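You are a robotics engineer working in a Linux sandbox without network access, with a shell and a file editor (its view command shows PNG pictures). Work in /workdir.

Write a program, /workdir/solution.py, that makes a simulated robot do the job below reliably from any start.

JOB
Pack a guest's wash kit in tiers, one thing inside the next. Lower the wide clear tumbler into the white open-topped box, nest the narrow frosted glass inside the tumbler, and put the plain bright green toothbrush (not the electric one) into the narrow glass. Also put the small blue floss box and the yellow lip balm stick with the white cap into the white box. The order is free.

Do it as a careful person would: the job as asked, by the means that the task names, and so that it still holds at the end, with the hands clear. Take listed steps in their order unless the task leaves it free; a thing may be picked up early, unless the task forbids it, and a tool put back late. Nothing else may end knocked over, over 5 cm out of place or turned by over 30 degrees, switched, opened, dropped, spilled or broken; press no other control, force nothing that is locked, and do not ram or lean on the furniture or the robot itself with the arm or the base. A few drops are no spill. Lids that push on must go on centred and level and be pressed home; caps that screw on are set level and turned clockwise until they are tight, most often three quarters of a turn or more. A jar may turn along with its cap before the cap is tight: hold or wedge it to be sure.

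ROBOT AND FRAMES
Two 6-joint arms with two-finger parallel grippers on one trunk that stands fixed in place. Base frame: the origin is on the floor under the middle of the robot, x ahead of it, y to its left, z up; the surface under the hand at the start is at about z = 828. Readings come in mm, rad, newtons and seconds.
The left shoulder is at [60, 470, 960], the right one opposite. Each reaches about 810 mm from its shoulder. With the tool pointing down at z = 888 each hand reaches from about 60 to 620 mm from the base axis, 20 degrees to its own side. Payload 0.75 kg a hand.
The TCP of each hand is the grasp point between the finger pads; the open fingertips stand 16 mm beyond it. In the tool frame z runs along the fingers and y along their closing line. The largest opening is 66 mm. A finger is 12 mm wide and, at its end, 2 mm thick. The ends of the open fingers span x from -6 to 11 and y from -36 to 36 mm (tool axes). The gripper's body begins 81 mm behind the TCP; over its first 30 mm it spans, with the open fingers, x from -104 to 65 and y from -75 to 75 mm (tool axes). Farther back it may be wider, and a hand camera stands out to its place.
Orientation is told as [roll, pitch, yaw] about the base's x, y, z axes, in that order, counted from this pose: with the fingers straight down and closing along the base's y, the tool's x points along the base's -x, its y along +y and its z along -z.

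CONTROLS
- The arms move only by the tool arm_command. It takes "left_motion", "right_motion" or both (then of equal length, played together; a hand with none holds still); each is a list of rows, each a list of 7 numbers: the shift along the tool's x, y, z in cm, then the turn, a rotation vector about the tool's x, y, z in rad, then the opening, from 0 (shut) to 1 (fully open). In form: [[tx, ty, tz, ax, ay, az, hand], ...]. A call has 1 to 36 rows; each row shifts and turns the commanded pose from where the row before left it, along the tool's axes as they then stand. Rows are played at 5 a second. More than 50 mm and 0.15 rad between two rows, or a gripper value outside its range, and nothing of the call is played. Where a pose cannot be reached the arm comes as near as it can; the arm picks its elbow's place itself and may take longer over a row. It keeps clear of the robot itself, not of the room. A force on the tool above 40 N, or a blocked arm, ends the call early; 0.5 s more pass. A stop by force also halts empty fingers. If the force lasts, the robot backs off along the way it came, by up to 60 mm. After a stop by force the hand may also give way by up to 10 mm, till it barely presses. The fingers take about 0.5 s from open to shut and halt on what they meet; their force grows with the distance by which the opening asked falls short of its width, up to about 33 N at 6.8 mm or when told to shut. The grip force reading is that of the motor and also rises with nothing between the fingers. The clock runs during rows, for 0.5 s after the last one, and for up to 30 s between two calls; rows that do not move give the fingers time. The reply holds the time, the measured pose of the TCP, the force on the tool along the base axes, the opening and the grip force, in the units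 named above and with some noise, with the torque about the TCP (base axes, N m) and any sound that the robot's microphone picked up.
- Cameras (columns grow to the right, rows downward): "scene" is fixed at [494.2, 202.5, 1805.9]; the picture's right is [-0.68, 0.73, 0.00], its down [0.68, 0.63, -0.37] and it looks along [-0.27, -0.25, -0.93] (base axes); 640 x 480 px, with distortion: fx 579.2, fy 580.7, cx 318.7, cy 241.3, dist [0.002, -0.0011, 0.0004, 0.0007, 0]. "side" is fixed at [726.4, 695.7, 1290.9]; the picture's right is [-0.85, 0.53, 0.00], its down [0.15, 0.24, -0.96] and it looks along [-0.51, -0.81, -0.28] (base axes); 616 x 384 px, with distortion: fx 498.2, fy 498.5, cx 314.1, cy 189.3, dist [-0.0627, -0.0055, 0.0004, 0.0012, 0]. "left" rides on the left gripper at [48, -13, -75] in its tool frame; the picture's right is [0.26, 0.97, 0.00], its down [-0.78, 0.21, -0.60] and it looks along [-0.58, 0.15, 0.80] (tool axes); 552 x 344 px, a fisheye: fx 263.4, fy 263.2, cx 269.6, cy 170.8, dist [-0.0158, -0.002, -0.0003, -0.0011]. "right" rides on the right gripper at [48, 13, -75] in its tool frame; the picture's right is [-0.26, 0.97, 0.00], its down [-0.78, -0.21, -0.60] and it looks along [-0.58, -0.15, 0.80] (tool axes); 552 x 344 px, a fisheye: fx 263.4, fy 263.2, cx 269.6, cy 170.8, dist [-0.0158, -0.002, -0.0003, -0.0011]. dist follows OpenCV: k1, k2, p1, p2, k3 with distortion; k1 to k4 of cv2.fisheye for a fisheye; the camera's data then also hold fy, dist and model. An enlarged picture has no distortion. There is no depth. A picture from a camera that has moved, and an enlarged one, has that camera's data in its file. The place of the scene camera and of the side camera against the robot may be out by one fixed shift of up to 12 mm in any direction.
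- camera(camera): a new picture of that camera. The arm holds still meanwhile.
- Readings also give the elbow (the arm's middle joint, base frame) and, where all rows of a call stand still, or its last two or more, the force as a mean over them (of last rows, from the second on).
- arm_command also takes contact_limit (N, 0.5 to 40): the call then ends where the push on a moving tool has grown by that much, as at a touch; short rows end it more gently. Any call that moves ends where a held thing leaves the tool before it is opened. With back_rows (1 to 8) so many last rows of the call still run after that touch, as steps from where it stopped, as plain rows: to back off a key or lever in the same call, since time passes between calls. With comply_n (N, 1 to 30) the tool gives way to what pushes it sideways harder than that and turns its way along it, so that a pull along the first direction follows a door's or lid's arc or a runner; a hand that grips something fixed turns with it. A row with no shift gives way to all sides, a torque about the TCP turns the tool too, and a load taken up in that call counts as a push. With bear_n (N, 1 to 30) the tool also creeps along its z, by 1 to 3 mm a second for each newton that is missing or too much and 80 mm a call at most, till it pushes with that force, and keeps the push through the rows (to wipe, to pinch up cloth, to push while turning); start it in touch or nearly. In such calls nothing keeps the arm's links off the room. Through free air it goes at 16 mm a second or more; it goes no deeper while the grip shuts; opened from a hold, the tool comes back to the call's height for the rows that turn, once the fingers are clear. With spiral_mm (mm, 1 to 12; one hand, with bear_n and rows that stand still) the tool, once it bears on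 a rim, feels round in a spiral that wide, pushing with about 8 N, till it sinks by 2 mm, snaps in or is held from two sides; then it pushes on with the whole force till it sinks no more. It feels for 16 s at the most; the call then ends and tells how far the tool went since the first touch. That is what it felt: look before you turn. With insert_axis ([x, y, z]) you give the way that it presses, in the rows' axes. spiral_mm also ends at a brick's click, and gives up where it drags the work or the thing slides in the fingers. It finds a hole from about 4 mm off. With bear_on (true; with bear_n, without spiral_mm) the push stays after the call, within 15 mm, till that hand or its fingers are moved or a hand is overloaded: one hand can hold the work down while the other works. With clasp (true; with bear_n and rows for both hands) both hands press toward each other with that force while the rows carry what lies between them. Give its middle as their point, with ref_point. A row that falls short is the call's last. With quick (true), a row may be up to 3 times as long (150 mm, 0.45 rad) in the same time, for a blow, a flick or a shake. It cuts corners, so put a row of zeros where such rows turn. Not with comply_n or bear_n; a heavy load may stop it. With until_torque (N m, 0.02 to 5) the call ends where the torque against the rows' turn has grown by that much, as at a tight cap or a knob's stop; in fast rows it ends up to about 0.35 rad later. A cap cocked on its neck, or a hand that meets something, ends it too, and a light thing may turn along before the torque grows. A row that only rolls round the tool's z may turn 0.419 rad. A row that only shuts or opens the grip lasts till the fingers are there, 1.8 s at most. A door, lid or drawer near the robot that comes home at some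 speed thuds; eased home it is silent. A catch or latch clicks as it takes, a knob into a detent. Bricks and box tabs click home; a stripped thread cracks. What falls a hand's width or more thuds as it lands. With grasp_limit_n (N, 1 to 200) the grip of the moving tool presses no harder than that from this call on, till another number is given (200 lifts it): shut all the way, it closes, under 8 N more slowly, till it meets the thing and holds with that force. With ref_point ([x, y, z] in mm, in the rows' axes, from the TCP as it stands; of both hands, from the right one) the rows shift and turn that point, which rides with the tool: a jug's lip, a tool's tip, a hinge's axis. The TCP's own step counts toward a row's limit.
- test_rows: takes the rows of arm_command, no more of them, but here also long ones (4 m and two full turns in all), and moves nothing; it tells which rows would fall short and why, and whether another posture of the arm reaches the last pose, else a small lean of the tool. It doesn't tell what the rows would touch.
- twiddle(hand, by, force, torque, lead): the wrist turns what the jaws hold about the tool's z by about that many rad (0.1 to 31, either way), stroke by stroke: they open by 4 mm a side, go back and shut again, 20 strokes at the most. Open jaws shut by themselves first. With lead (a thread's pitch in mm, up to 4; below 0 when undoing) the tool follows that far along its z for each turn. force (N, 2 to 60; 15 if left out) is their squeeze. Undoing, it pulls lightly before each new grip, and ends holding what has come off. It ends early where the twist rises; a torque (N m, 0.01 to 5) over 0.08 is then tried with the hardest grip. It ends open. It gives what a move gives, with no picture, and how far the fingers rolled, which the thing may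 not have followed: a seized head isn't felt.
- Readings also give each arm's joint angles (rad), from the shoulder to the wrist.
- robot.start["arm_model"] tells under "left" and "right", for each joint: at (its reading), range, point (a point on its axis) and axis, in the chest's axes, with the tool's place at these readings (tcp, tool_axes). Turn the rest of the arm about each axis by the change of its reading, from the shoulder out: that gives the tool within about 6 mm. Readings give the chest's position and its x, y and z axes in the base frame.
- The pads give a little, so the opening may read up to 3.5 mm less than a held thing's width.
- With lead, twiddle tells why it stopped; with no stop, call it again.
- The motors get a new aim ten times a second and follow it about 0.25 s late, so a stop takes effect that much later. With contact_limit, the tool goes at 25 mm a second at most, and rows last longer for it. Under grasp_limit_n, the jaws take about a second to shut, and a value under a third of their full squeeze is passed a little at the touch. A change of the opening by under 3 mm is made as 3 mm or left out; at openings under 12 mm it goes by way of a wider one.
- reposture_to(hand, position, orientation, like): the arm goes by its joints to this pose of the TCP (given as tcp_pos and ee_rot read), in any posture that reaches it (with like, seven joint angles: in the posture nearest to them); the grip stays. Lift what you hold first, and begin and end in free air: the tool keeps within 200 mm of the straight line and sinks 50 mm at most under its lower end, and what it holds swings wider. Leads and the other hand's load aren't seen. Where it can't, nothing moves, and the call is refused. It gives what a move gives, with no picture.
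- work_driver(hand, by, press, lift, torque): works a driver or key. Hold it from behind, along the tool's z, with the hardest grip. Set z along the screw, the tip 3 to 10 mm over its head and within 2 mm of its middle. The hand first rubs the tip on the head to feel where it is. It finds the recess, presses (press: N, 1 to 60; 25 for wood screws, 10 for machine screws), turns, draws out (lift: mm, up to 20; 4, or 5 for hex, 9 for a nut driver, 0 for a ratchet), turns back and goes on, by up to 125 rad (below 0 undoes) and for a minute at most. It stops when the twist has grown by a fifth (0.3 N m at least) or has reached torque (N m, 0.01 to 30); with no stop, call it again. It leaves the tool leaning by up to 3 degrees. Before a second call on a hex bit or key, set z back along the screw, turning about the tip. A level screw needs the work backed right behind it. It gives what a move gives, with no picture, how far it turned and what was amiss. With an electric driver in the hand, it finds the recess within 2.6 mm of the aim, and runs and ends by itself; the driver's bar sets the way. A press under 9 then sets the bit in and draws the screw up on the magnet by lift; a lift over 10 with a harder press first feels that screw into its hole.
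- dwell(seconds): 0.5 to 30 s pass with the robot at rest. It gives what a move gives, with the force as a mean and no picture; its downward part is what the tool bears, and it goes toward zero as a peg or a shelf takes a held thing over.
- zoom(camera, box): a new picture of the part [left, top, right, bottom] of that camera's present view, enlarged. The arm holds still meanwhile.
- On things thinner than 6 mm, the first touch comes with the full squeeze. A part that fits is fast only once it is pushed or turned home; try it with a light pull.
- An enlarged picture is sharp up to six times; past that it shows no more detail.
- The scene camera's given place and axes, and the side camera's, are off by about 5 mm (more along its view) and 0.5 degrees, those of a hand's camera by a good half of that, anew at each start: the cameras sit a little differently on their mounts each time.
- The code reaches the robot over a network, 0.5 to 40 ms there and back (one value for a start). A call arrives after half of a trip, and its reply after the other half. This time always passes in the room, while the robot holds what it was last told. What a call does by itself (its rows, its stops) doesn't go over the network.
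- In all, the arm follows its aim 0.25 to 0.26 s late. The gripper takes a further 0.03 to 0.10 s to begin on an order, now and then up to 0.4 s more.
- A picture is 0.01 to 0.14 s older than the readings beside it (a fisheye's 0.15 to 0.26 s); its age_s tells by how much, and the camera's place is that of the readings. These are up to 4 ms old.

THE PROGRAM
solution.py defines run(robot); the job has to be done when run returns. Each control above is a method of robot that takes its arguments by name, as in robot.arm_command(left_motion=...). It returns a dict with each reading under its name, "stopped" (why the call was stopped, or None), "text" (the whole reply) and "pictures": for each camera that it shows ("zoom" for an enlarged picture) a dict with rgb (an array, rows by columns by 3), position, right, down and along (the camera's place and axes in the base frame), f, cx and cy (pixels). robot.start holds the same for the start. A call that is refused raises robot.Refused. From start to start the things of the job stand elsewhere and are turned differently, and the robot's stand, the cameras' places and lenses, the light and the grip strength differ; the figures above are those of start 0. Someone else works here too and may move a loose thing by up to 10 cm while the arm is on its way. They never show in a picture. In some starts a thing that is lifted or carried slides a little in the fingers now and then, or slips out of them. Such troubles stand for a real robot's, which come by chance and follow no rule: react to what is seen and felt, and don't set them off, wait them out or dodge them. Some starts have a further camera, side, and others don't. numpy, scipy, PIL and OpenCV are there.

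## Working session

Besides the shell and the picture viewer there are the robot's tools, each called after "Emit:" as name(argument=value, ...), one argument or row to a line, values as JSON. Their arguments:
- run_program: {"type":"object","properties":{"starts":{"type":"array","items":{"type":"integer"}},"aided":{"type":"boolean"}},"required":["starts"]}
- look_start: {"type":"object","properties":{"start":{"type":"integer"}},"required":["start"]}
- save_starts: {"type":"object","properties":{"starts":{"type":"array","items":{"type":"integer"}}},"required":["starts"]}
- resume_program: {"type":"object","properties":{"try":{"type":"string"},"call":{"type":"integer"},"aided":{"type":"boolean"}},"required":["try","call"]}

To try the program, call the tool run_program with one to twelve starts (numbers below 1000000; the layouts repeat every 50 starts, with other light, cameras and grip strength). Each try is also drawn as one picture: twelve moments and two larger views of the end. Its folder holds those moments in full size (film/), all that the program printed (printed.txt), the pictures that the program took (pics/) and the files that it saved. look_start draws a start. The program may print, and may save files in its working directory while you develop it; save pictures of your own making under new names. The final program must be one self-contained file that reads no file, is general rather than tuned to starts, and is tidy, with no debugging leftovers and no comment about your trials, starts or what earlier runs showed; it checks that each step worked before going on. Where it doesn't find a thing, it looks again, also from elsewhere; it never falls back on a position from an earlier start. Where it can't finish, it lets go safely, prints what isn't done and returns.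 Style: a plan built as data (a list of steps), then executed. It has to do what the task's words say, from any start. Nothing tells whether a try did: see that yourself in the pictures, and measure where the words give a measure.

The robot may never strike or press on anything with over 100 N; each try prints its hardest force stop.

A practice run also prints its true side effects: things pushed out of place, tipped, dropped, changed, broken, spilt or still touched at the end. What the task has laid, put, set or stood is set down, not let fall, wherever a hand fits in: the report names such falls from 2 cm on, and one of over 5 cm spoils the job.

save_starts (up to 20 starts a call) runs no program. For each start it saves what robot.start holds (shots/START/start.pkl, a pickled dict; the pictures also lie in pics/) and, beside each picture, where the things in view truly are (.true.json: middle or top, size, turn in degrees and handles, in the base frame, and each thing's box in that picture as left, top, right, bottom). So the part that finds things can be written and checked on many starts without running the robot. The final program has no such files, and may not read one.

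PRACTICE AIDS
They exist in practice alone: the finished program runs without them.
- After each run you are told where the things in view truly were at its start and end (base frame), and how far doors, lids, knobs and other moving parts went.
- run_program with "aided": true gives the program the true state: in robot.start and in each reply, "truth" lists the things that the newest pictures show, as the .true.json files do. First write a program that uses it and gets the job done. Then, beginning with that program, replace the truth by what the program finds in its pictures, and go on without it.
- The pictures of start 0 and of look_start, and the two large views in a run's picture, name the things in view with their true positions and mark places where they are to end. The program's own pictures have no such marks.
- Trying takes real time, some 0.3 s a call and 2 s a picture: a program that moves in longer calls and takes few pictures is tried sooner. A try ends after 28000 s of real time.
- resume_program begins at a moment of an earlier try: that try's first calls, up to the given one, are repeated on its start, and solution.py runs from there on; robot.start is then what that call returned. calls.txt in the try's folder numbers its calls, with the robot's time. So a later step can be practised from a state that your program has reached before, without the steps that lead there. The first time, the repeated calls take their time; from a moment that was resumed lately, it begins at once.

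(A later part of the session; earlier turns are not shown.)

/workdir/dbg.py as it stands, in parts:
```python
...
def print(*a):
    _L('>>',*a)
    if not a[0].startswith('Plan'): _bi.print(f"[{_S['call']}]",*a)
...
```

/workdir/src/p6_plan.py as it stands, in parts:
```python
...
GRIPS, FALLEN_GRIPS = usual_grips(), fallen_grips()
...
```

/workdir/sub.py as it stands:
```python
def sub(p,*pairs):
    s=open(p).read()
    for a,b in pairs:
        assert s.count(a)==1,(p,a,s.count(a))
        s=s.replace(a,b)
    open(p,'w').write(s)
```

```bash
cd /workdir && cat inj3.py && cat dbg.py && cat build.py && cat summ.py
```

```text
# practice only: lay the tumbler on its side, then see whether the program stands it up
_J={'laid':False}; _STOP_AFTER=True
class _Done(BaseException): pass
_plan=Job.plan
def _lay(s):
    global holds_for
    th=s.belief.things(); rnd=np.random.default_rng(int(abs(th['box'][0,3])*1000)); old=holds_for
    holds_for=lambda n,t: itertools.product(HANDS,FALLEN_GRIPS['tumbler'])
    move=None; yaw=rnd.uniform(0,2*np.pi)
    for k in range(12):
        lie=shift(*th['tumbler'][:2,3],COUNTER)@spin(Z,yaw+k*.5)@TOPPLED['tumbler'].rests[0][0]
        t={**th,'tumbler':lie}; poses,cost=s.planner.spots('tumbler',t,False)
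        keep=(np.abs((place_of(poses@spin(Y,-np.pi/2))[:,2]-yaw-k*.5+np.pi)%(2*np.pi)-np.pi)<.1)&(poses[:,0,3]>s.counter.front+110)
        poses,cost=poses[keep],cost[keep]+np.linalg.norm(poses[keep][:,:2,3]-th['tumbler'][:2,3],axis=1)/100
        best=np.argsort(cost)[:25]
        move=len(best) and s.planner.move(Step('tumbler',None,poses[best],cost[best],'lay'),th)
        if move and move.cost<14: break
    _L('>> LAY',move.target[:3,3],'axis',move.target[:3,2]*100,move.cost)
    s.pick(move); s.place(move.step); holds_for=old
    _L('>> LAID',s.belief.pose('tumbler')[:3,3],_S['T'].get('rinsing cup'))
    s.belief.forget('tumbler'); raise Trouble('laid')
def _plan2(s):
    if not _J['laid']: _J['laid']=True; _lay(s)
    return _plan(s)
Job.plan=_plan2
_do=Job.do
def _do2(s,step):
    lay=not stands(s.belief.pose(step.name)) and step.name=='tumbler'
    if lay: T=s.belief.pose('tumbler'); _L('>> BELIEF',(T@KINDS['tumbler'].middle)[:3,3],T[:3,2]*100,_S['T'].get('rinsing cup'))
    _do(s,step)
    if lay: _L('>> STOOD',s.belief.pose('tumbler')[:3,3],_S['T'].get('rinsing cup'))
    if lay and _STOP_AFTER: raise _Done
Job.do=_do2
_take=Belief.take
def _take2(b,camera,picture):
    v=_take(b,camera,picture)
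    if _J['laid']: _pk.dump(dict(pic=picture,eye=b.eye(v),camera=camera,things=b.things(),truth=_S['T'].get('rinsing cup')),open(f"v{_S['call']:03d}.pkl",'wb'))
    return v
Belief.take=_take2
_run3=run
def run(robot):
    try: _run3(robot)
    except _Done: pass
import time as _time, traceback as _tb, builtins as _bi
_TN={'box':'brush box','tumbler':'rinsing cup','glass':'toothbrush glass','floss':'floss box','balm':'lip balm','brush':'toothbrush'}
_log=open('log.txt','w'); _S={'n':0,'T':{},'call':0,'t':0,'pic':0}
np.set_printoptions(suppress=True,precision=1,linewidth=200)
def _L(*a): _bi.print(f"[{_S['call']} {_S['t']:.0f}s]",*a,file=_log,flush=True)
def print(*a):
    _L('>>',*a)
    if not a[0].startswith('Plan'): _bi.print(f"[{_S['call']}]",*a)
class _R:
    def __init__(s,r): s.r=r; s.start=r.start if all(h in r.start['pictures'] for h in HANDS) else {**r.start,'pictures':{h:r.camera(camera=h)['pictures'][h] for h in HANDS}}; s.Refused=r.Refused
    def __getattr__(s,k):
        def f(**kw):
            r=getattr(s.r,k)(**kw); _S['call']+=1; _S['t']=r.get('clock',_S['t']); _S['T']={t['name']:t for t in r.get('truth',[])} or _S['T']
            if k=='arm_command':
                h='left' if 'left_motion' in kw else 'right'; _S['F']=r[h+'_contact_force']
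                if np.linalg.norm(_S['F'])>33: _L('  force',_S['F'],'bend',r[h+'_joint angles'][3])
                if r['stopped']: _L('STOP',r['stopped'],r[h+'_tcp_pos'],'w',r[h+'_gripper_width'])
                for line in r['text'].split('\n'):
                    if any(w in line for w in ('sound','heard','thud','short','reach')): _L('TEXT',line[:200])
            return r
        return f
def _fmt(S): return ' '.join(f"{n[:3]}:{s.clear:.1f}/{s.support:.2f}{'' if s.seen else '!' if s.missing else '?'}" for n,s in S.items() if s.clear>.2)
_fit=Belief.fit
def _fit2(b,v,names,hunt=True):
    before={n:(invert(b.eye(v))@b.pose(n)@KINDS[n].middle)[:3,3] for n in names if n in KINDS}
    S=_fit(b,v,names,hunt)
    if 'fingers' in names: return S
    jump=max([np.linalg.norm((invert(b.eye(v))@b.pose(n)@KINDS[n].middle)[:3,3]-p) for n,p in before.items() if S[n].seen]+[0])
    k=2 if v.camera!='scene' else 1
    im=cv2.resize(np.ascontiguousarray(v.lens['rgb'][...,::-1]),None,fx=k,fy=k,interpolation=cv2.INTER_CUBIC)
    for n,T in zip(names,b.relative(v,names,b.mean)):
        t=v.trace(outline_of(n,b.pose(n),b.eye(v)),T[None],b.walls(v,n)); o,f=v.edges(t,2)
        for p,c,ff,oo in zip(t.pixel,t.clear,f,o):
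            if abs(p).max()<5000: cv2.circle(im,tuple(int(a) for a in np.round((p+.5)*k-.5)),k,(0,255,255) if ff and abs(oo)<1.2 else (0,0,255) if c else (255,128,0),-1)
    cv2.imwrite(f"f{_S['call']:03d}.jpg",im,[cv2.IMWRITE_JPEG_QUALITY,80])
    held=[n for n in names if b.anchors[n].bearer in HANDS]; x=''
    for n in held:
        T=b.pose(n); t=_S['T'].get(_TN[n]); x+=f" held {(T@KINDS[n].middle)[:3,3]} tilt {np.arccos(np.clip(T[2,2],-1,1))/DEG:.1f}"+(f" true {t['centre']} {t['tilt']}" if t else '')
    _L('  fit',v.camera[0],_fmt(S),f'jump {jump:.1f}',x); return S
Belief.fit=_fit2
def _wrap(cls,name,before=None,after=None):
    old=getattr(cls,name)
    def new(s,*a,**k):
        if before: before(s,*a,**k)
        r=old(s,*a,**k)
        if after: after(s,r,*a,**k)
        return r
    setattr(cls,name,new)
_wrap(Job,'pick',lambda s,m:_L('PICK',m.name,m.hand,f'lean {np.arccos(-m.grip[2,2])/DEG:.0f} cost {m.cost:.1f} from',s.belief.pose(m.name)[:3,3],'to',m.target[:3,3]))
_wrap(Job,'let_go',lambda s,h,**k:_L('LETGO',s.held.name,s.belief.pose(s.held.name)[:3,3]))
_wrap(Job,'carry_low',None,lambda s,r,h,p:_L('  low until',s.arms[h].pose[:3,3],'of',p[:3,3]))
_wrap(Job,'place',lambda s,st:_L('PLACE',st.words))
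_wrap(Arm,'lower',None,lambda s,r,pose,*a,**k:_L('  lower',(s.pose-pose)[:3,3],'F',_S['F']))
_wrap(Arm,'settle',None,lambda s,r,pose,*a,**k:_L('  settle',(s.pose-pose)[:3,3],f"{np.linalg.norm(step_of(invert(pose)@s.pose)[3:])/DEG:.1f}"))
_wrap(Arm,'set_fingers',None,lambda s,r,o,**k:_L('  fingers',o,'->',s.width))
import pickle as _pk
def _dump(s,things,home,todo):
    _pk.dump(dict(mean=s.belief.mean,counter=s.counter.__dict__,things=things,home=home,arms={h:a.__dict__ for h,a in s.belief.arms.items()}),open(f"plan{_S['call']:03d}.pkl",'wb'))
_wrap(Planner,'plan',_dump)
_run=run
def run(robot):
    t0=_time.time()
    try: _run(_R(robot))
    finally: _L('END real %.0f cpu %.0f'%(_time.time()-t0,_time.process_time()))
import glob,sys
src=''.join(open(f).read() for f in sorted(glob.glob('/workdir/src/p*.py')))
open('/workdir/solution.py','w').write(src+''.join('\n\n'+open(f).read() for f in sys.argv[1:]))
import sys,glob,re
for d in sorted(glob.glob(f'/workdir/runs/{sys.argv[1]}_*'),key=lambda d:int(d.split('start')[-1])):
    L=open(d+'/log.txt').read().split('\n')
    print(d.split('/')[-1],' '.join(f"{m[1][:3]}{m[2][0]}{m[3]}" for l in L for m in [re.search(r'PICK (\w+) (\w+) lean (\d+)',l)] if m), L[-2][-30:], 'Fstops',sum('STOP' in l and 'force' in l for l in L))
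    last=None; n=0
    for l in L:
        if ('>>' in l and 'Plan' not in l) or 'TEXT' in l:
            k=re.sub(r'\d+','',l)[:60]
            if k!=last and n<8: print('    ',re.sub(r'stopped in row \d+ \(\w+ hand\)','',l)[:110]); n+=1
            last=k
```

```bash
cd /workdir && cat src/p1_geometry.py src/p2_things.py
```

```text
"""Pack a wash kit: floss, lip balm and tumbler into the box, glass into the tumbler, brush into the glass.

Things are found by fitting their outlines to the pictures. The same fits calibrate the scene camera and
both arms (Belief). The Planner builds the plan as a list of Steps, choosing grips and ways against a model
of the hand; a box that the hands cannot reach down into is fetched, filled and put back. The Job executes
the steps and checks each one. After any trouble it looks again and plans what is left.
Lengths are in mm, angles in rad.
"""
import contextlib
import functools
import itertools
from dataclasses import dataclass, replace

import cv2
import numpy as np
from scipy.spatial.transform import Rotation

X, Y, Z = range(3)
DEG = np.pi / 180
COUNTER = 828.0
HANDS = ("left", "right")


class Trouble(Exception):
    """A step did not work as planned."""


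class Overload(Trouble):
    """An arm was stopped by the force on it."""


# ---------------------------------------------------------------- poses (4 x 4, may be stacked)

def shift(x=0.0, y=0.0, z=0.0):
    x, y, z = np.broadcast_arrays(x, y, z)
    T = np.zeros(x.shape + (4, 4)) + np.eye(4)
    T[..., 0, 3], T[..., 1, 3], T[..., 2, 3] = x, y, z
    return T


def spin(axis, angle):
    angle = np.asarray(angle, float)
    T = np.zeros(angle.shape + (4, 4)) + np.eye(4)
    i, j = (axis + 1) % 3, (axis + 2) % 3
    T[..., i, i] = T[..., j, j] = np.cos(angle)
    T[..., j, i], T[..., i, j] = np.sin(angle), -np.sin(angle)
    return T


def nudge(step):
    """The pose for a shift and a rotation vector."""
    step = np.asarray(step, float)
    T = shift(step[..., 0], step[..., 1], step[..., 2])
    T[..., :3, :3] = Rotation.from_rotvec(step[..., 3:].reshape(-1, 3)).as_matrix().reshape(T.shape[:-2] + (3, 3))
    return T


def step_of(T):
    """The shift and the rotation vector of a pose."""
    turn = Rotation.from_matrix(T[..., :3, :3].reshape(-1, 3, 3)).as_rotvec().reshape(T.shape[:-2] + (3,))
    return np.concatenate([T[..., :3, 3], turn], -1)


def extent(steps):
    """The size of shifts and turns, with a turn counted as the way of a point 300 mm out."""
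    return np.maximum(np.linalg.norm(steps[..., :3], axis=-1), 300 * np.linalg.norm(steps[..., 3:], axis=-1))


def invert(T):
    out = np.zeros_like(T)
    out[..., :3, :3] = np.swapaxes(T[..., :3, :3], -1, -2)
    out[..., :3, 3] = -np.einsum("...ij,...j->...i", out[..., :3, :3], T[..., :3, 3])
    out[..., 3, 3] = 1
    return out


def apply(T, points):
    return points @ np.swapaxes(T[..., :3, :3], -1, -2) + T[..., None, :3, 3]


def flat(place):
    """The pose for (x, y, yaw)."""
    place = np.asarray(place, float)
    return shift(place[..., 0], place[..., 1]) @ spin(Z, place[..., 2])


def place_of(T):
    return np.stack([T[..., 0, 3], T[..., 1, 3], np.arctan2(T[..., 1, 0], T[..., 0, 0])], -1)


def blend(A, B, share):
    """Poses on the straight way from A to B."""
    return A @ nudge(np.multiply.outer(share, step_of(invert(A) @ B)))


def pointing(yaw, lean=0.0):
    """The tool pointing down, turned by yaw, with its fingers leant toward where the hand camera looks."""
    return spin(Z, yaw) @ spin(Y, np.pi - np.asarray(lean, float))


def stands(pose):
    return pose[Z, Z] > 0.7


def unit(v):
    return v / (np.linalg.norm(v, axis=-1, keepdims=True) + 1e-12)


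def combos(*axes):
    """All combinations of the values, as one array for each axis."""
    return [a.ravel() for a in np.meshgrid(*[np.asarray(a, float) for a in axes], indexing="ij")]


class Kinematics:
    """Joints: azimuth, upper arm from the vertical, elbow bend, forearm roll, wrist pitch, wrist roll."""

    LOW = np.array([-2.0, -0.9, 0.38, -1.7, 0.3, -2.85])
    HIGH = np.array([2.0, 1.33, 2.4, 1.7, 2.08, 2.85])
    EASY_BEND, LEAST_BEND = 1.05, 0.78    # the straighter the elbow, the greater a force the joints' friction reads as

    def __init__(self, model, chest):
        points = np.array(model["point"])
        self.shoulder = points[1] + chest
        self.upper = np.linalg.norm(points[3] - points[1])
        self.fore = np.linalg.norm(points[5] - points[3])
        self.hand = np.linalg.norm(model["tcp"] - points[5])

    def forward(self, q):
        az, up, bend, twist, pitch, roll = np.moveaxis(q, -1, 0)
        return (shift(*self.shoulder) @ spin(Z, az) @ spin(Y, up) @ shift(z=self.upper) @ spin(Y, bend)
                @ shift(z=self.fore) @ spin(Z, twist) @ spin(Y, pitch) @ spin(Z, roll) @ shift(z=self.hand))

    def inverse(self, T, least_bend=0.0):
        d = T[..., :3, 3] - self.hand * T[..., :3, 2] - self.shoulder
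        az = np.arctan2(d[..., 1], d[..., 0])
        cosine = ((d ** 2).sum(-1) - self.upper ** 2 - self.fore ** 2) / (2 * self.upper * self.fore)
        bend = np.arccos(np.clip(cosine, -1, np.cos(least_bend)))
        up = (np.arctan2(np.hypot(d[..., 0], d[..., 1]), d[..., 2])
              - np.arctan2(self.fore * np.sin(bend), self.upper + self.fore * np.cos(bend)))
        M = spin(Y, -up - bend) @ spin(Z, -az) @ T
        return np.stack([az, up, bend, np.arctan2(M[..., 1, 2], M[..., 0, 2]), np.arccos(np.clip(M[..., 2, 2], -1, 1)),
                         np.arctan2(M[..., 2, 1], -M[..., 2, 0])], -1)

    def slack(self, q):
        """How far the joints are from their working limits; below 0 the pose is out of reach."""
        return np.minimum(q - self.LOW, self.HIGH - q).min(-1)

    def lever(self, q):
        """How far the wrist stands out from the shoulder, in metres."""
        return (self.upper * np.sin(q[..., 1]) + self.fore * np.sin(q[..., 1] + q[..., 2])) / 1000


# ---------------------------------------------------------------- the things and their outlines

WHITE, BLUE, GREEN, YELLOW, BLACK, WOOD, WALL, LIP, FROST, GLAZE, DARK_RING, PALE_RING = range(12)
FINGERTIP, WIDEST = 15.3, 66.0


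def strokes(point, tangent, out, cue, limit=-1.0, rounding=0.0):
    """Outline samples. Each shows where the silhouette's normal lies within `limit` (a cosine) of `out`."""
    rows = np.ones((len(point), 13))
    rows[:, 0:3], rows[:, 3:6], rows[:, 6:9] = point, unit(np.array(tangent, float)), unit(np.array(out, float))
    rows[:, 9:12] = limit, rounding, cue
    return rows


def faint(*parts):
    """Samples that help a fit but often do not show."""
    rows = np.vstack(parts)
    rows[:, 12] = 0.5
    return rows


def spaced(a, b, step):
    count = max(1, int(round(np.linalg.norm(np.subtract(b, a)) / step)))
    return np.add(a, np.multiply.outer((np.arange(count) + 0.5) / count, np.subtract(b, a)))


def circle(radius, step):
    angle = spaced(0, 2 * np.pi, step / radius)
    return np.stack([np.cos(angle), np.sin(angle), 0 * angle], 1)


def ring(radius, z, cue, step, facing=0):
    """A circle that always shows, or the edge of a cylinder's end that faces up (1) or down (-1)."""
    out = circle(radius, step)
    return strokes(out * radius + [0, 0, z], np.cross([0, 0, 1], out), out + [0, 0, facing], cue, 0.707 if facing else -1)


def flanks(radii, heights, cue, step):
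    axis = spaced([0, 0, heights[0]], [0, 0, heights[1]], step)
    rows = np.vstack([strokes(axis, [0, 0, 1], [side, 0.01 * side, 0], cue) for side in (-1, 1)])
    rows[:, 10] = np.interp(rows[:, Z], heights, radii)
    return rows


def cuboid(half_x, half_y, low, high):
    return np.stack(np.meshgrid([-half_x, half_x], [-half_y, half_y], [low, high], indexing="ij"), -1)


def block(corners, cue, step, rounding=0.0):
    """The edges of a solid with 2 x 2 x 2 corners."""
    middle, rows = corners.mean((0, 1, 2)), []
    for axis, i, j in itertools.product(range(3), (0, 1), (0, 1)):
        c = np.moveaxis(corners, axis, 0)
        a, b = c[:, i, j]
        normals = [unit(np.cross(b - a, other - a)) for other in (c[0, 1 - i, j], c[0, i, 1 - j])]
        first, second = [n * np.sign(n @ (a - middle)) for n in normals]
        rows.append(strokes(spaced(a, b, step), b - a, first + second, cue, first @ unit(first + second), rounding))
    return np.vstack(rows)


def box_outline():
    c = cuboid(71.0, 46.0, 0.0, 125.0)[:, :, 1].reshape(4, 3)[[0, 1, 3, 2, 0]]
    lip = [strokes(spaced(a, b, 12), b - a, -(a + b) * [1, 1, 0], LIP) for a, b in zip(c, c[1:])]
    return np.vstack([block(cuboid(72.5, 47.5, 2.5, 122.5), WALL, 8, 2.5), faint(*lip)])


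def brush_outline():
    head = block(cuboid(10.5, 4.0, 158.0, 184.0) + [6.0, 0, 0], GREEN, 5)
    return np.vstack([flanks((5.1, 3.85), (2, 154), GREEN, 8), ring(5, 0, GREEN, 4, -1),
                      head[(head[:, Z] > 159) | (head[:, X] > 6)]])


def glass_outline():
    return np.vstack([ring(24.8, 105, FROST, 3.5, 1), ring(23.4, 105, PALE_RING, 3.5, -1),
                      faint(ring(19.2, 6, FROST, 7), flanks((21.0, 24.0), (10, 100), FROST, 10))])


def lying_glass_outline():
    return np.vstack([flanks((21.9, 24.7), (3, 102), FROST, 5), ring(24.8, 105, FROST, 5, 1), ring(21.8, 0, FROST, 5, -1)])


def lying_tumbler_outline():
    return np.vstack([flanks((35.6, 39.8), (3, 89), GLAZE, 4), ring(40, 92, GLAZE, 5, 1), ring(35.5, 0, GLAZE, 5, -1)])


def balm_outline():
    return np.vstack([ring(8.6, 65.7, WHITE, 2.5, 1), flanks((9, 9), (41, 64), WHITE, 4), ring(9, 40, WHITE, 3, -1),
                      flanks((8.9, 8.9), (2, 34), YELLOW, 7), ring(8.5, 0, YELLOW, 5, -1)])


def finger_outline(opening):
    rows = []
    for side in (-1, 1):
        corners = np.array([[[(x + back * dx, side * (opening / 2 + y + back * dy), FINGERTIP - back) for back in (0, 36)]
                             for y, dy in ((-0.08, 0.093), (1.63, 0.434))] for x, dx in ((-1.4, -0.347), (8.4, 0.199))])
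        edges = block(corners, BLACK, 1.5)
        rows.append(edges[edges[:, Z] > FINGERTIP - 30])
    return np.vstack(rows)


@dataclass(frozen=True)
class Kind:
    """A thing in its own frame: the origin is in the middle of its foot and z runs up it."""
    title: str
    half: tuple          # half its length and width
    height: float
    outline: np.ndarray
    rests: tuple         # (pose on a surface, period of its yaw, colour at its middle or None) for each way it may rest
    grain: float         # how finely it is searched for
    wall: float = 0.0
    floor: float = 0.0
    taper: float = 0.0   # how much narrower its foot is, on each side
    proof: float = 0.55  # the share of its outline that must show for it to count as found
    support: float = 0.0    # and the share that must then fit closely

    @property
    def round(self):
        return self.half[0] == self.half[1]

    @property
    def middle(self):
        return shift(z=self.height / 2)

    @property
    def radius(self):
        return float(np.linalg.norm([*self.half, self.height / 2]))


def lying(height, thickness, roll=0.0):
    return shift(-height / 2, 0, thickness / 2) @ spin(Y, np.pi / 2) @ spin(Z, roll)


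UPRIGHT = np.eye(4)
KINDS = {
    "box": Kind("white box", (75, 50), 125, box_outline(), ((UPRIGHT, np.pi, None),), 12, wall=4, floor=4, proof=0.68),
    "tumbler": Kind("tumbler", (40, 40), 92, ring(38.5, 91.5, DARK_RING, 4), ((UPRIGHT, 0, None),), 3,
                    wall=3, floor=12, taper=3),
    "glass": Kind("narrow glass", (25, 25), 105, glass_outline(), ((UPRIGHT, 0, None),), 2.5, wall=3, floor=8, taper=3),
    "floss": Kind("floss box", (22.5, 9), 50, block(cuboid(21.6, 8.1, 0.8, 49.2), BLUE, 4, 0.8),
                  ((UPRIGHT, np.pi, BLUE), (lying(50, 18, np.pi / 2), np.pi, BLUE), (lying(50, 45), np.pi, BLUE)), 4),
    "balm": Kind("lip balm", (9, 9), 66, balm_outline(), ((UPRIGHT, 0, None), (lying(66, 17.5), 2 * np.pi, YELLOW)), 3.5),
    "brush": Kind("toothbrush", (5, 5), 184, brush_outline(),
                  tuple((lying(184, 10, roll), 2 * np.pi, GREEN) for roll in (np.pi / 2, -np.pi / 2)), 4),
}
TOPPLED = {    # things that show another outline when they lie
    "glass": replace(KINDS["glass"], outline=lying_glass_outline(), grain=7, proof=0.75, support=0.8,
                     rests=((shift(-52.5, 0, 22) @ spin(Y, np.pi / 2 - 3 / 105), np.pi, None),)),
    "tumbler": replace(KINDS["tumbler"], outline=lying_tumbler_outline(), grain=7, proof=0.7, support=0.65,
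                       rests=((shift(-46, 0, 35.5) @ spin(Y, np.pi / 2 - 4.5 / 92), np.pi, WOOD),)),
}
BOX_INSIDE = np.array([71.0, 46.0])
HOLDERS = {"tumbler": "box", "floss": "box", "balm": "box", "glass": "tumbler", "brush": "glass"}
SMALL = ("floss", "balm")
COLOURS = {"floss": BLUE, "balm": YELLOW, "brush": GREEN}


def outline_of(name, pose, eye):
    """The outline that a thing shows to a camera. From close by, a lying tumbler shows best by the top of its rim."""
    outline = KINDS[name].outline
    if name not in TOPPLED or stands(pose):
        return outline
    if name == "tumbler" and np.linalg.norm((pose @ shift(z=KINDS[name].height) - eye)[:3, 3]) < 220:
        top = outline[:, :2] @ pose[Z, :2] > -5
        return np.vstack([outline[top], faint(outline[~top])])
    return TOPPLED[name].outline
```

```bash
cd /workdir && sed -n 1,130p src/p6_plan.py
```

```text
# ---------------------------------------------------------------- grips and ways

LIFT, OVER = 35.0, 16.0
SKIM = {"box": 12.0, "tumbler": 17.0, "glass": 17.0, "floss": 20.0, "balm": 20.0, "brush": 30.0}    # how high each is carried
RELAY = 7.0


@dataclass(frozen=True)
class Grips:
    """Ways to hold a thing by a part of one width."""
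    poses: np.ndarray    # of the hand in the thing's frame
    cost: np.ndarray
    turns: np.ndarray    # that leave the thing the same
    width: float
    force: float
    ready: float         # the opening to take the thing with

    @property
    def loose(self):
        """The opening to let go with."""
        return max(self.width + 6, 15)

    def at(self, poses):
        """The hand for each of the thing's poses, each turn and each grip."""
        return poses[:, None, None] @ self.turns[:, None] @ self.poses


def grips_of(name, spots, leans, turns, width, force, ready, best_lean=0.0, past=5.0, frame=UPRIGHT):
    """Grips with the pads at the (x, y, z, yaw, cost) spots of a frame and the fingertips `past` them."""
    index, lean = combos(range(len(spots)), leans)
    x, y, z, yaw, cost = np.array(spots, float)[index.astype(int)].T
    poses = frame @ shift(x, y, z) @ pointing(yaw * DEG, lean * DEG) @ shift(-3.5, 0, past - FINGERTIP)
    clear = clearance(hand_body(ready), poses, [(name, UPRIGHT)]) > 3
    cost = cost + ((np.abs(lean) - best_lean) / 45) ** 2
    return Grips(poses[clear], cost[clear], spin(Z, np.arange(turns) * 2 * np.pi / turns), width, force, ready)


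def usual_grips():
    walls = [(0, 48, 0), (0, -48, 0), (73, 0, 90), (-73, 0, 90)]
    slant = np.arange(-60, 61, 10)
    return {
        "box": [grips_of("box", [(x, y, z, yaw + flip, abs(x) / 40 + (z - 104) / 3) for x, y, yaw in walls
                                 for flip in (0, 180) for z in (104, 110)], np.arange(-10, 71, 10), 1, 4, 200, 25)],
        "tumbler": [grips_of("tumbler", [(0, y, 73, 0, 0) for y in (-38.5, 38.5)], np.arange(-20, 41, 10), 24, 3, 200, 29)],
        "glass": [grips_of("glass", [(0, 0, 89, 0, 0), (0, 0, 95, 0, 0.7)], np.arange(-10, 71, 10), 24, 50, 22, WIDEST)],
        "floss": [grips_of("floss", [(0, 0, 44, 0, 0)], slant, 2, 18, 14, 44),
                  grips_of("floss", [(0, 0, 39, 90, 1)], np.arange(-70, 71, 10), 2, 45, 14, WIDEST, past=4)],
        "balm": [grips_of("balm", [(0, 0, 58, 0, 0)], slant, 24, 18, 14, 44)],
        "brush": [grips_of("brush", [(0, 0, z, 0, 0) for z in (125, 138)], np.r_[-110:-39:10, 40:111:10], 24, 9, 25, 35, 80, 3)],
    }


def fallen_grips():
    face, steep = shift(z=25) @ spin(X, np.pi / 2), np.arange(-30, 31, 15)
    return {
        "tumbler": [grips_of("tumbler", [(6 * np.sign(lean), y, 92 - depth / 2, 0, (24 - depth) / 4) for y in (-38, 38)],
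                             [lean], 24, 5, 200, 48, abs(lean), depth / 2 / np.cos(lean * DEG))
                    for lean, depth in ((30, 24), (40, 20), (50, 13), (58, 8), (-30, 21), (-40, 14))],
        "glass": [grips_of("glass", [(0, 0, 62, 0, 0)], [-70, -60, -50, 50, 60, 70], 24, 48, 22, WIDEST, 60, 12)],
        "floss": [grips_of("floss", [(0, 0, 0, yaw + flip, 1) for flip in (0, 180)], steep, 2, width, 14, WIDEST,
                           past=3, frame=face) for yaw, width in ((90, 45), (0, 50))],
        "balm": [grips_of("balm", [(0, 0, 40, 0, 1)], np.r_[-120:-74:15, 75:121:15], 24, 18, 14, 38, 90, 3)],
    }


GRIPS, FALLEN_GRIPS = usual_grips(), fallen_grips()


def holds_for(name, things):
    """Each hand with each set of grips that may suit a thing as it rests."""
    fallen = [] if stands(things[name]) else FALLEN_GRIPS.get(name, [])
    return itertools.product(HANDS, fallen if fallen and name == "tumbler" else GRIPS[name] + fallen)


@dataclass
class Step:
    """Set a thing down at one of the targets, given in its holder's frame or, without a holder, on the counter."""
    name: str
    holder: str
    targets: np.ndarray
    costs: np.ndarray
    words: str

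    def poses(self, things):
        return things[self.holder] @ self.targets if self.holder else self.targets


def packing(name, end):
    """The step that packs a thing, with the tumbler at this end (1 or -1) of the box."""
    holder = HOLDERS[name]
    if name == "tumbler":
        targets, costs = shift([26.0 * end]), [0]
    elif name == "floss":    # tipped a little, so that its foot goes to a side while the hand stays in the middle
        along, side, high = combos([-43], [-1, 1], [3, 6, 9])
        targets, costs = shift(along * end, 21 * side, high) @ spin(X, 10 * DEG * side), high / 6
    elif name == "balm":
        along, side = combos([-56, -49, -42, -35, -28], [-3, 0, 3])
        targets, costs = shift(along * end, side), 0 * side
    else:
        targets, costs = shift([0.0]), [0]
    return Step(name, holder, shift(z=KINDS[holder].floor) @ targets, np.array(costs, float),
                f"put the {KINDS[name].title} into the {KINDS[holder].title}")


def setting(name, pose, words):
    return Step(name, None, pose[None], np.zeros(1), words)


def homing(home):
    off, way, yaw = combos([3, 17, 31], np.arange(105, 256, 25) * DEG, np.arange(-18, 19, 9) * DEG)
    targets = shift(off * np.cos(way), off * np.sin(way)) @ home @ spin(Z, yaw)
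    return Step("box", None, targets, (off / 28) ** 2 + (yaw / 0.27) ** 2, "put the white box back")


@dataclass
class Move:
    """One hand takes a thing and sets it down at a target."""
    step: Step
    hand: str
    grips: Grips
    grip: np.ndarray     # the hand in the thing's frame as it is taken
    target: np.ndarray
    cost: float
    path: np.ndarray = None
    retries: int = 0

    @property
    def name(self):
```

```bash
cd /workdir && cat src/p8_job.py
```

```text
# ---------------------------------------------------------------- looking

SEARCH = (180, -440), (780, 540)
SIDE = {"left": 1, "right": -1}
UNSEEN = Sighting(0.0, 0.0, 0, 0.0, 0.0)


def parked(hand):
    return shift(300, 480 * SIDE[hand], 1140) @ pointing(0)


def lookouts(hand):
    """Poses from which a hand's camera sees the counter, each from another side."""
    side = SIDE[hand]
    views = (300, 250, 1130, -45, 0, 0), (300, 40, 1100, 5, -5, 10), (440, 200, 1100, -80, 5, 15), (320, 330, 1120, 0, -10, 0)
    return [shift(x, y * side, z) @ pointing(yaw * side * DEG, lean * DEG) @ spin(X, roll * side * DEG)
            for x, y, z, yaw, lean, roll in views]


def on_level(mm, degrees):
    """The doubt about a thing that rests on a known level."""
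    return spread((mm, mm, 0), (0, 0, degrees))


class Eyes:
    """Keeps the belief true to the pictures."""

    def __init__(self, robot, belief, counter):
        self.robot, self.belief, self.counter, self.scene = robot, belief, counter, None
        for hand in HANDS:
            belief.fit(belief.take(hand, robot.start["pictures"][hand]), ["fingers"])

    def view(self, camera):
        view = self.belief.take(camera, self.robot.camera(camera=camera)["pictures"][camera])
        if camera == "scene":
            self.scene = view
        return view

    def zoom(self, name, pose):
        """An enlarged scene picture of a thing at this pose, or None where that lies outside the view."""
        scene, kind = self.scene, KINDS[name]
        point = apply(invert(self.belief.eye(scene)), (pose @ kind.middle)[None, :3, 3])[0]
        pixel, size = scene.project(point), np.array([scene.width, scene.height])
        if not scene.shows(pixel, -15):
            return None
        half = size / size[0] * max(54, 1.4 * (kind.radius + 30) * scene.lens["f"] / point[Z])
        middle = np.clip(pixel, half, size - half)
        box = [int(v) for v in (*(middle - half), *(middle + half))]
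        return self.belief.take("scene", self.robot.zoom(camera="scene", box=box)["pictures"]["zoom"])

    def search(self, view, name, kind, low, high):
        """Likely poses of a thing on the counter, where no other thing is."""
        others = apart_from(self.belief.things(), name)
        found = scan(view, self.belief.eye(view), kind, low, high, COUNTER, self.belief.walls(view, name))
        return [(share, pose) for share, pose in found if share > 0.4 and clearance(BODIES[name], pose[None], others)[0] > -1.5]

    def adopt(self, view, name, poses, support=0.0, hunt=False):
        """Note a thing at that one of the poses which the view bears out best. Returns whether it bears out any."""
        belief = self.belief
        before = best = belief.state()
        for pose in poses:
            if name == "box" and belief.last.get(name, pose)[:3, X] @ pose[:3, X] < 0:    # it keeps the way round that it had
                pose = pose @ spin(Z, np.pi)
            things = {**belief.things(), name: pose}
            holder = next((holder for holder in holders_of(name) if inside(name, things, holder)), None)
            doubt = on_level(5, 5) if hunt else on_level(30, 15)
            belief.put(name, resting(name, pose, holder, things) if holder else pose, doubt, holder)
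            sighting = belief.fit(view, [name], hunt)[name]
            if sighting.seen and sighting.support > support:
                best, support = belief.state(), sighting.support
            belief.restore(before)
        belief.restore(best)
        if "box" in belief.anchors and "home" not in belief.anchors:
            belief.mark_home()
        return best is not before

    def likeliest(self, name, kind, low, high):
        """Search the scene picture, and the likely places again in enlarged ones. Returns (share matched, pose, view)."""
        likely, close = self.search(self.scene, name, kind, low, high), []
        for share, pose in likely[:4]:
            view = self.zoom(name, pose) if share > likely[0][0] - 0.15 else None
            if view:
                middle = (pose @ kind.middle)[:2, 3]
                close += [(*item, view) for item in self.search(view, name, kind, middle - 12, middle + 12)]
        return max(close, key=lambda item: item[0], default=(0, None, None))

    def accept(self, name, share, pose, view, margin=0.0):
        """Adopt a match. A weak one, as of a thing that is partly out of sight, has to fit almost wherever it shows."""
        return share > 0.5 and self.adopt(view, name, [pose], 0.0 if share > KINDS[name].proof + margin else 0.85)

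    def accept_toppled(self, name, share, pose, view, margin=0.0):
        """Adopt a match of a glass on its side, the way round that fits better."""
        kind = TOPPLED[name]
        if share < kind.proof + margin:
            return False
        middle = shift(*(pose @ kind.middle)[:3, 3])
        return self.adopt(view, name, [pose, middle @ spin(Z, np.pi) @ invert(middle) @ pose], kind.support, hunt=True)

    def find(self, name, low=SEARCH[0], high=SEARCH[1]):
        """Look for a thing with the scene camera. A glass that is not found standing may lie."""
        if not self.accept(name, *self.likeliest(name, KINDS[name], low, high)) and name in TOPPLED:
            self.accept_toppled(name, *self.likeliest(name, TOPPLED[name], low, high))

    def find_from(self, hand):
        """Look for the lost things in a hand's picture. A find counts unless the scene camera sees that place empty."""
        view = self.view(hand)
        self.belief.fit(view, list(self.belief.things()))
        for name in self.belief.lost():
            before = self.belief.state()
            found = any(self.accept(name, *match, view, 0.1) for match in self.search(view, name, KINDS[name], *SEARCH)[:1])
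            if not found and name == "tumbler" and name in self.belief.last:
                place = self.belief.last[name][:2, 3]
                matches = self.search(view, name, TOPPLED[name], place - 200, place + 200)
                found = any(self.accept_toppled(name, *match, view, 0.12) for match in matches[:1])
            if found and self.closely(name).missing:
                self.belief.restore(before)
        self.counter.add(view, self.belief.eye(view), self.belief.things())

    def refit(self, view, name):
        """How a thing shows in a view, allowing for a nudge."""
        sighting = self.belief.fit(view, [name])[name]
        if not sighting.seen and sighting.clear > 0.25:
            before = self.belief.state()
            self.belief.loosen(name, spread(6, 8) if self.belief.anchors[name].bearer in HANDS else on_level(6, 6))
            second = self.belief.fit(view, [name])[name]
            if second.seen and second.support > 0.7:
                return second
            self.belief.restore(before)
        return sighting

    def closely(self, name):
        """How a thing shows in an enlarged scene picture."""
        view = self.zoom(name, self.belief.pose(name))
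        return self.refit(view, name) if view else UNSEEN

    def tinted(self, name, camera):
        """Whether a thing's colour shows in the mouth of what holds it."""
        holder = self.belief.anchors[name].bearer
        if name not in COLOURS or holder not in KINDS:
            return False
        view, points = self.view(camera), BODIES[holder].points
        mouth = points[points[:, Z] == KINDS[holder].height] * [0.9, 0.9, 1]
        pixels = view.project(apply(invert(self.belief.eye(view)) @ self.belief.pose(holder), mouth))
        mask = cv2.fillConvexPoly(np.zeros_like(view.wood), hull_of(pixels), 1.0)
        return (view.cue_at(COLOURS[name], np.argwhere(mask)[:, ::-1]) > 0.5).sum() > 12

    def audit(self):
        """Take a scene picture and forget the things on the counter that have gone from their places."""
        view, standing = self.view("scene"), self.belief.borne_by(None)
        for name in standing:
            pose, eye = self.belief.pose(name), self.belief.eye(view)
            share = view.match(outline_of(name, pose, eye), invert(eye) @ pose[None], 2.5)[0]
            if share < 0.6 and self.closely(name).missing:
                self.belief.forget(name)
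        return [name for name in standing if name not in self.belief.anchors]

    def glance(self, hand, *names):
        """Look with a hand's camera, and with the scene camera where in doubt. Returns the things that were seen."""
        view, seen = self.view(hand), []
        for name, first in self.belief.fit(view, list(self.belief.things())).items():
            named, standing = name in names, name in self.belief.borne_by(None)
            doubted = not first.seen or name == "box" if named else standing and first.missing
            second = self.closely(name) if doubted else UNSEEN
            if named and not first.seen and not second.seen and not (standing and second.missing):
                first = self.refit(view, name)
            if first.seen or second.seen:
                seen.append(name)
            elif standing and (second.missing or named and first.missing):
                self.give_up(name)
        return seen

    def give_up(self, name):
        """Forget where a thing is, so that it is looked for anew."""
        self.belief.forget(name)
        raise Trouble(f"the {KINDS[name].title} is not where it was")


# ---------------------------------------------------------------- the job

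ATTEMPTS, FAILURES, SEARCHES = 16, 4, 2    # the most: plans made, failed moves of one thing, vain searches
CARRYING, FREE = 20.0, 34.0    # mm a row


class Job:
    def __init__(self, robot):
        self.belief, self.counter, self.failures = Belief(robot.start), Counter(), []
        self.eyes, self.planner = Eyes(robot, self.belief, self.counter), Planner(self.belief, self.counter, 0, self.failures)
        self.arms = {hand: Arm(robot, self.belief, hand) for hand in HANDS}
        self.held = None       # the move whose thing is in a hand
        self.origin = None     # where that thing was taken from
        self.mapped = False    # whether the hands' cameras have looked over the counter
        self.vain_searches = 0

    def load(self, hand):
        """What a hand carries. The box sags in the fingers, but rights itself as it is set down."""
        arm = self.arms[hand]
        for name in self.belief.borne_by(hand):
            return Load(arm.width, name, invert(self.held.grip) if name == "box" else invert(arm.pose) @ self.belief.pose(name))
        return Load(arm.width)

    def route(self, hand, start, end):
        return self.planner.route(hand, start, end, self.belief.things(), self.load(hand))[1]

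    def travel(self, hand, pose, *watched):
        """Go to a pose by a clear way, with a look at the watched things shortly before it."""
        arm = self.arms[hand]
        path, pace = self.route(hand, arm.pose, pose), CARRYING if self.belief.borne_by(hand) else FREE
        if path is None:
            raise Trouble(f"the {hand} hand has no clear way")
        left = np.linalg.norm(self.belief.tool(hand, arm.model.forward(path))[:, :3, 3] - pose[:3, 3], axis=1)
        split = np.argmax(left < 60)
        if watched and left[0] > 100:
            arm.follow(path[:split], pace)
            self.eyes.glance(hand, *watched)
            path = path[split:]
        arm.follow(path, pace)

    def carry_low(self, hand, pose):
        """Take the held thing toward a higher pose just above the counter, where a fall does least harm."""
        arm = self.arms[hand]
        path = self.planner.low_way(hand, arm.pose, pose, self.belief.things(), self.load(hand))
        for count in range(len(path), 5, -3):
            if self.route(hand, self.belief.tool(hand, arm.model.forward(path[count - 1])), pose) is not None:
                arm.follow(path[:count], CARRYING)
                self.check_hold()
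                return self.watch()

    def park(self, *hands):
        for hand in hands:
            if not self.belief.borne_by(hand) and np.linalg.norm((self.arms[hand].pose - parked(hand))[:3, 3]) > 50:
                self.travel(hand, parked(hand))

    def look_from(self, hand, pose):
        self.park(*set(HANDS) - {hand})
        if self.arms[hand].opening < WIDEST:
            self.arms[hand].set_fingers(WIDEST)
        self.travel(hand, pose)

    def look_over(self):
        """Find with the scene camera the things whose places are not known."""
        self.eyes.audit()
        for name in self.belief.lost():
            self.eyes.find(name)
        self.counter.add(self.eyes.scene, self.belief.eye(self.eyes.scene), self.belief.things())

    def survey(self):
        """Find every thing, first with the scene camera and then with the hands'. The first survey also maps the counter."""
        belief = self.belief
        self.park(*HANDS)
        self.look_over()
        if self.held and belief.lost():
            self.eyes.find_from(self.held.hand)
        if self.held and belief.lost() and self.held.name != "box":    # the loaded arm may hide it
            self.travel(self.held.hand, shift(z=KINDS["box"].height + OVER) @ self.origin @ self.held.grip)
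            self.look_over()
            self.eyes.find_from(self.held.hand)
        if not self.held and self.vain_searches < SEARCHES:
            near = [(*belief.last[name][:2, 3] + offset, COUNTER + 370) for name in belief.lost() if name in belief.last
                    for offset in ((-60, 60), (-60, -60))]
            usual = [(hand, pose) for hand in HANDS for pose in lookouts(hand)]
            for hand, pose in [*self.planner.vantages(near, belief.things()), *usual]:
                if not self.mapped or belief.lost():
                    self.look_from(hand, pose)
                    self.eyes.find_from(hand)
            self.park(*HANDS)
            self.mapped, self.vain_searches = True, self.vain_searches + bool(belief.lost())

    def watch(self):
        for name in self.eyes.audit():
            raise Trouble(f"the {KINDS[name].title} is not where it was")

    def pick(self, move):
        """Take a thing, lift it, and make sure that it came along."""
        arm, belief, name = self.arms[move.hand], self.belief, move.name

        def above(z):
            return shift(z=z) @ way_out(name, belief.pose(name)) @ belief.pose(name) @ move.grip

        rise = rise_of(name, belief.pose(name), belief.things())
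        self.park(*set(HANDS) - {move.hand})
        self.watch()
        arm.set_fingers(move.grips.ready)
        self.travel(move.hand, above(max(rise, LIFT) + 4), name)
        if name == "brush":    # its handle looks the same when it is pushed along
            belief.loosen(name, on_level(12, 2))
        self.eyes.glance(move.hand, name)
        arm.settle(above(max(rise, LIFT) - 3))
        if name not in self.eyes.glance(move.hand, name):
            self.eyes.give_up(name)
        if arm.lower(above(0), 18) > 8:
            raise Trouble(f"the fingers met something above the {KINDS[name].title}")
        arm.settle(above(0))
        if name == "tumbler" and not stands(belief.pose(name)):
            self.eyes.glance(move.hand, name)
            arm.settle(above(0))
            arm.settle(belief.pose(name) @ move.grip, pace=7.0)
        self.origin = belief.pose(name)
        arm.set_fingers(0, grasp_limit_n=move.grips.force)
        if not max(0.8, move.grips.width - 6) < arm.width < move.grips.width + 3.5:
            arm.set_fingers(move.grips.ready)
            belief.forget(name)
            raise Trouble(f"the fingers missed the {KINDS[name].title}")
        belief.put(name, self.origin, spread(2, 3), move.hand)
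        self.held = replace(move, grip=invert(self.origin) @ arm.pose)
        arm.glide(shift(z=rise) @ arm.pose)
        self.check_hold()
        self.eyes.glance(move.hand, name)

    def holds(self):
        return self.arms[self.held.hand].width > max(0.8, self.held.grips.width * 0.6 - 1.5)

    def check_hold(self):
        if not self.holds():
            raise Trouble(f"the {KINDS[self.held.name].title} has left the fingers")

    def aim(self, step):
        """The target for the held thing as it now sits in the fingers, in its holder's frame."""
        hand, things = self.held.hand, self.belief.things()
        grips = replace(self.held.grips, poses=invert(self.load(hand).pose)[None], cost=np.zeros(1))
        targets = step.poses(things)[:, None] @ grips.turns
        cost = self.planner.leaving(step, hand, grips, things)[..., 0] + extent(step_of(invert(self.held.target) @ targets)) / 60
        if not np.isfinite(cost).any():
            raise Trouble(f"there is no room to {step.words}")
        self.held.target = targets[np.unravel_index(cost.argmin(), cost.shape)]
        return invert(self.belief.frame(step.holder)) @ self.held.target

    def place(self, step):
        """Set the held thing down, let go and draw the hand back."""
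        move, belief, name = self.held, self.belief, step.name
        arm, watched = self.arms[move.hand], [name] + ["box"] * bool(step.holder)
        target = self.aim(step)

        def above(z):
            return shift(z=z) @ belief.frame(step.holder) @ target @ invert(self.load(move.hand).pose)

        rise = rise_of(name, move.target, belief.things())
        if step.holder and not inside(name, belief.things(), "box"):
            self.carry_low(move.hand, above(rise + 6))
        try:
            self.travel(move.hand, above(rise + 6), *watched)
        except Overload:
            if name == "box" and self.free_below():
                self.set_down(self.landed(), None)
            raise
        self.watch()
        if name == "box":    # it needs no fine aim, and is too heavy for a stretched arm to draw back in
            return self.set_down(self.landed(), None)
        for _ in range(2):
            belief.loosen(name, spread(1.5, 2))
            seen = self.eyes.glance(move.hand, *watched)
            self.check_hold()
            arm.settle(above(rise), KINDS[name].height * 0.7)
        if step.holder:
            if "box" not in seen:
                self.eyes.give_up("box")
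            if arm.lower(above(rise - OVER - 14), 10) > 7:
                raise Trouble(f"the {KINDS[name].title} caught on a rim")
            arm.settle(above(rise - OVER - 24))
        self.set_down(above(0), step.holder)

    def landed(self):
        """The hand's pose once the held thing rests on the counter straight below it."""
        arm = self.arms[self.held.hand]
        pose = arm.pose @ self.load(arm.hand).pose
        return shift(z=resting(self.held.name, pose, None, {})[Z, 3] - pose[Z, 3]) @ arm.pose

    def free_below(self):
        name, things = self.held.name, self.belief.things()
        others = apart_from(things, name, *contents(name, things))
        return clearance(BODIES[name], resting(name, things[name], None, things)[None], others, self.counter)[0] > 0

    def set_down(self, pose, holder):
        """Lower the hand to about this pose, until the held thing bears, and let go."""
        arm, name = self.arms[self.held.hand], self.held.name
        short = arm.lower(shift(z=8) @ pose, 25) + 8
        if short < 15:
            short = arm.lower(shift(z=-8) @ pose, 5, landing=True) - 8
        if short > 30:    # less may mean that it has slid down in the fingers
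            raise Trouble(f"the {KINDS[name].title} did not go all the way down")
        self.check_hold()
        self.let_go(holder)

    def let_go(self, holder, fallen=False):
        move, belief = self.held, self.belief
        arm, name = self.arms[move.hand], move.name
        pose, leaning = resting(name, belief.pose(name), holder, belief.things()), name == "brush" and holder
        arm.set_fingers(WIDEST if leaning else move.grips.loose if holder else move.grips.ready)
        belief.put(name, pose, spread((8, 8, 1), (9, 9, 50)) if leaning else on_level(4, 5), holder)
        self.held = None
        if leaning:    # going up, a finger would lift it by its head
            arm.glide(arm.pose @ shift(z=-65))
        else:
            self.lift_clear(arm)
        if name not in self.eyes.glance(move.hand, name) and not self.eyes.tinted(name, move.hand):
            self.park(move.hand)
            self.eyes.view("scene")
            self.confirm(name, fallen)

    def lift_clear(self, arm):
        """Raise an empty hand over the things. A finger that is in the mouth of the lying tumbler is drawn out first."""
        things = self.belief.things()
        tumbler = things.get("tumbler", self.belief.last.get("tumbler", UPRIGHT))
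        if not stands(tumbler) and BODIES["tumbler"].distance((invert(tumbler) @ arm.pose)[:3, 3]) < 25:
            arm.glide(way_out("tumbler", tumbler) @ arm.pose)
        arm.glide(above_free(arm.pose, things))

    def confirm(self, name, fallen=False):
        """Make sure that a thing shows where it was put or, if its holder hides it, that it is not beside that.

        The brush stands out of its holder, so it has to show; and so has a thing that was not felt to land.
        """
        sighting = self.eyes.closely(name)
        if sighting.seen:
            return
        bearer, place = self.belief.anchors[name].bearer, self.belief.pose(name)[:2, 3]
        self.eyes.find(name, place - 170, place + 170)
        if self.belief.anchors[name].bearer != bearer:
            raise Trouble(f"the {KINDS[name].title} did not stay where it was put")
        if (fallen or name == "brush") and (sighting.missing or name in COLOURS) and not self.shows_inside(name):
            self.belief.forget(name)
            raise Trouble(f"the {KINDS[name].title} does not show where it should be")

    def shows_inside(self, name):
        """Whether a thing's colour shows in its holder, to the scene camera or to a hand's from over the box's corners."""
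        shows, things = self.eyes.tinted(name, "scene"), self.belief.things()
        if name in COLOURS and inside(name, things):
            corners = np.stack(combos([-55, 55], [-60, 60], [350 if inside("brush", things) else 270]), 1)
            for hand, pose in self.planner.vantages(apply(things["box"], corners), things):
                if not shows:
                    self.look_from(hand, pose)
                    shows = self.eyes.tinted(name, hand)
            self.park(*HANDS)
        return shows

    def do(self, step):
        move = self.planner.move(step, self.belief.things())
        if move is None:
            raise Trouble(f"no hand can {step.words}")
        self.failures.append((move.name, move.hand, self.belief.pose(move.name) @ move.grip))
        self.pick(move)
        self.place(step)
        self.failures.pop()

    def back_off(self):
        """After a trouble: open fingers that have lost their hold, and lift the hands clear."""
        belief = self.belief
        if self.held and not self.holds():
            move, things = self.held, belief.things()
            holder = move.step.holder if move.step.holder in things else None
            if holder and inside(move.name, {**things, move.name: resting(move.name, things[move.name], holder, things)}):
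                self.let_go(holder, fallen=True)
            else:
                self.held = None
                belief.forget(move.name)
                self.arms[move.hand].set_fingers(min(WIDEST, max(move.grips.loose, self.arms[move.hand].width + 6)))
        for hand, arm in self.arms.items():
            name = self.load(hand).name
            if name:
                pose = belief.pose(name)
                rise = rise_of(name, pose, belief.things())
                if name != "box" and (rise > LIFT or pose[Z, 3] < COUNTER + rise / 2):
                    arm.glide(shift(z=rise) @ arm.pose)
            elif arm.pose[Z, 3] < COUNTER + 150:
                self.lift_clear(arm)

    def unload(self):
        """Stand the held thing on a free place, or put it back while another thing's place is not known."""
        name = self.held.name
        if self.belief.lost() and name != "box" or not stands(self.origin):
            self.held.target = self.origin
            self.held.step = setting(name, self.origin, f"put the {KINDS[name].title} back")
        else:
            self.held.step = self.planner.aside(name, self.belief.things())
        self.place(self.held.step)

    def plan(self):
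        """The list of steps that are left, for the things that have been found; failing that, for as many as can be packed."""
        things = self.belief.things()
        if self.belief.lost() and (self.vain_searches < SEARCHES or "box" not in things):
            raise Trouble("not found: " + ", ".join(KINDS[name].title for name in self.belief.lost()))
        failed = [name for name, *_ in self.failures]
        usable = {name for name in things if failed.count(name) < FAILURES or inside(name, things) or name == "box"}
        todo = [name for name in HOLDERS if not inside(name, things) and usable >= {name, *holders_of(name)}]
        but_one = [[name for name in todo if stuck not in [name, *holders_of(name)]] for stuck in todo[::-1]]
        for caution, names in [(1, todo)] + [(0, names) for names in [todo, *but_one, []]]:
            plan = Planner(self.belief, self.counter, caution, self.failures).plan(things, self.belief.pose("home"), names)
            if plan is not None:
                return plan
        return []

    def attempt(self):
        """Set right what a trouble has left, then plan what remains and do it. Returns whether there was any step to do."""
        self.back_off()
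        self.survey()
        if self.held:
            self.held.retries += 1
            if self.held.retries == 1 and not self.belief.lost():
                self.place(self.held.step)
            else:
                self.unload()
            self.survey()
        plan = self.plan()
        print("Plan:", "; ".join(step.words for step in plan))
        for step in plan:
            self.do(step)
        self.park(*HANDS)
        self.watch()
        for name in self.belief.things():
            self.confirm(name)
        return bool(plan)

    def withdraw(self):
        """Set down whatever is held, if need be on what lies straight below it, and clear the hands."""
        with contextlib.suppress(Trouble):
            self.back_off()
            if self.held:
                self.unload()
        with contextlib.suppress(Trouble):
            if self.held:
                self.arms[self.held.hand].lower(shift(z=-5) @ self.landed(), 10)
                self.let_go(None)
        with contextlib.suppress(Trouble):
            self.back_off()
            self.park(*HANDS)

    def undone(self):
        things = self.belief.things()
        left = [packing(name, 1).words for name in HOLDERS if not inside(name, things)]
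        in_place = "box" in things and at_home(things["box"], self.belief.pose("home"))
        return left if in_place else left + ["leave the white box in its place"]


def above_free(pose, things):
    """The pose straight above this one at which the fingertips are clear of what stands under them."""
    tops = [(pose_ @ KINDS[name].middle)[Z, 3] * 2 - pose_[Z, 3] for name, pose_ in things.items()
            if np.linalg.norm((pose_ @ KINDS[name].middle)[:2, 3] - pose[:2, 3]) < max(KINDS[name].half) + 25]
    return shift(z=max([pose[Z, 3] + LIFT] + [top + FINGERTIP + 15 for top in tops]) - pose[Z, 3]) @ pose


def run(robot):
    job = Job(robot)
    for _ in range(ATTEMPTS):
        try:
            if not job.attempt() or not job.undone():
                break
        except (Trouble, robot.Refused) as trouble:
            print("Trouble:", trouble)
    else:
        job.withdraw()
    print("Not done: " + "; ".join(job.undone()) if job.undone() else "The wash kit is packed.")
```

```bash
cd /workdir && python3 - <<'E'
from sub import sub
sub('src/p6_plan.py',("((30, 24), (40, 20), (50, 13), (58, 8), (-30, 21), (-40, 14))","((30, 24), (40, 20), (50, 13), (-30, 21), (-40, 14))"))
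E
python3 build.py dbg.py inj3.py && python3 -c "
import solution as s
for g in s.FALLEN_GRIPS['tumbler']: print(len(g.poses), g.cost)
"
```

```text
2 [0. 0.]
2 [1. 1.]
2 [2.8 2.8]
2 [0.8 0.8]
2 [2.5 2.5]
```

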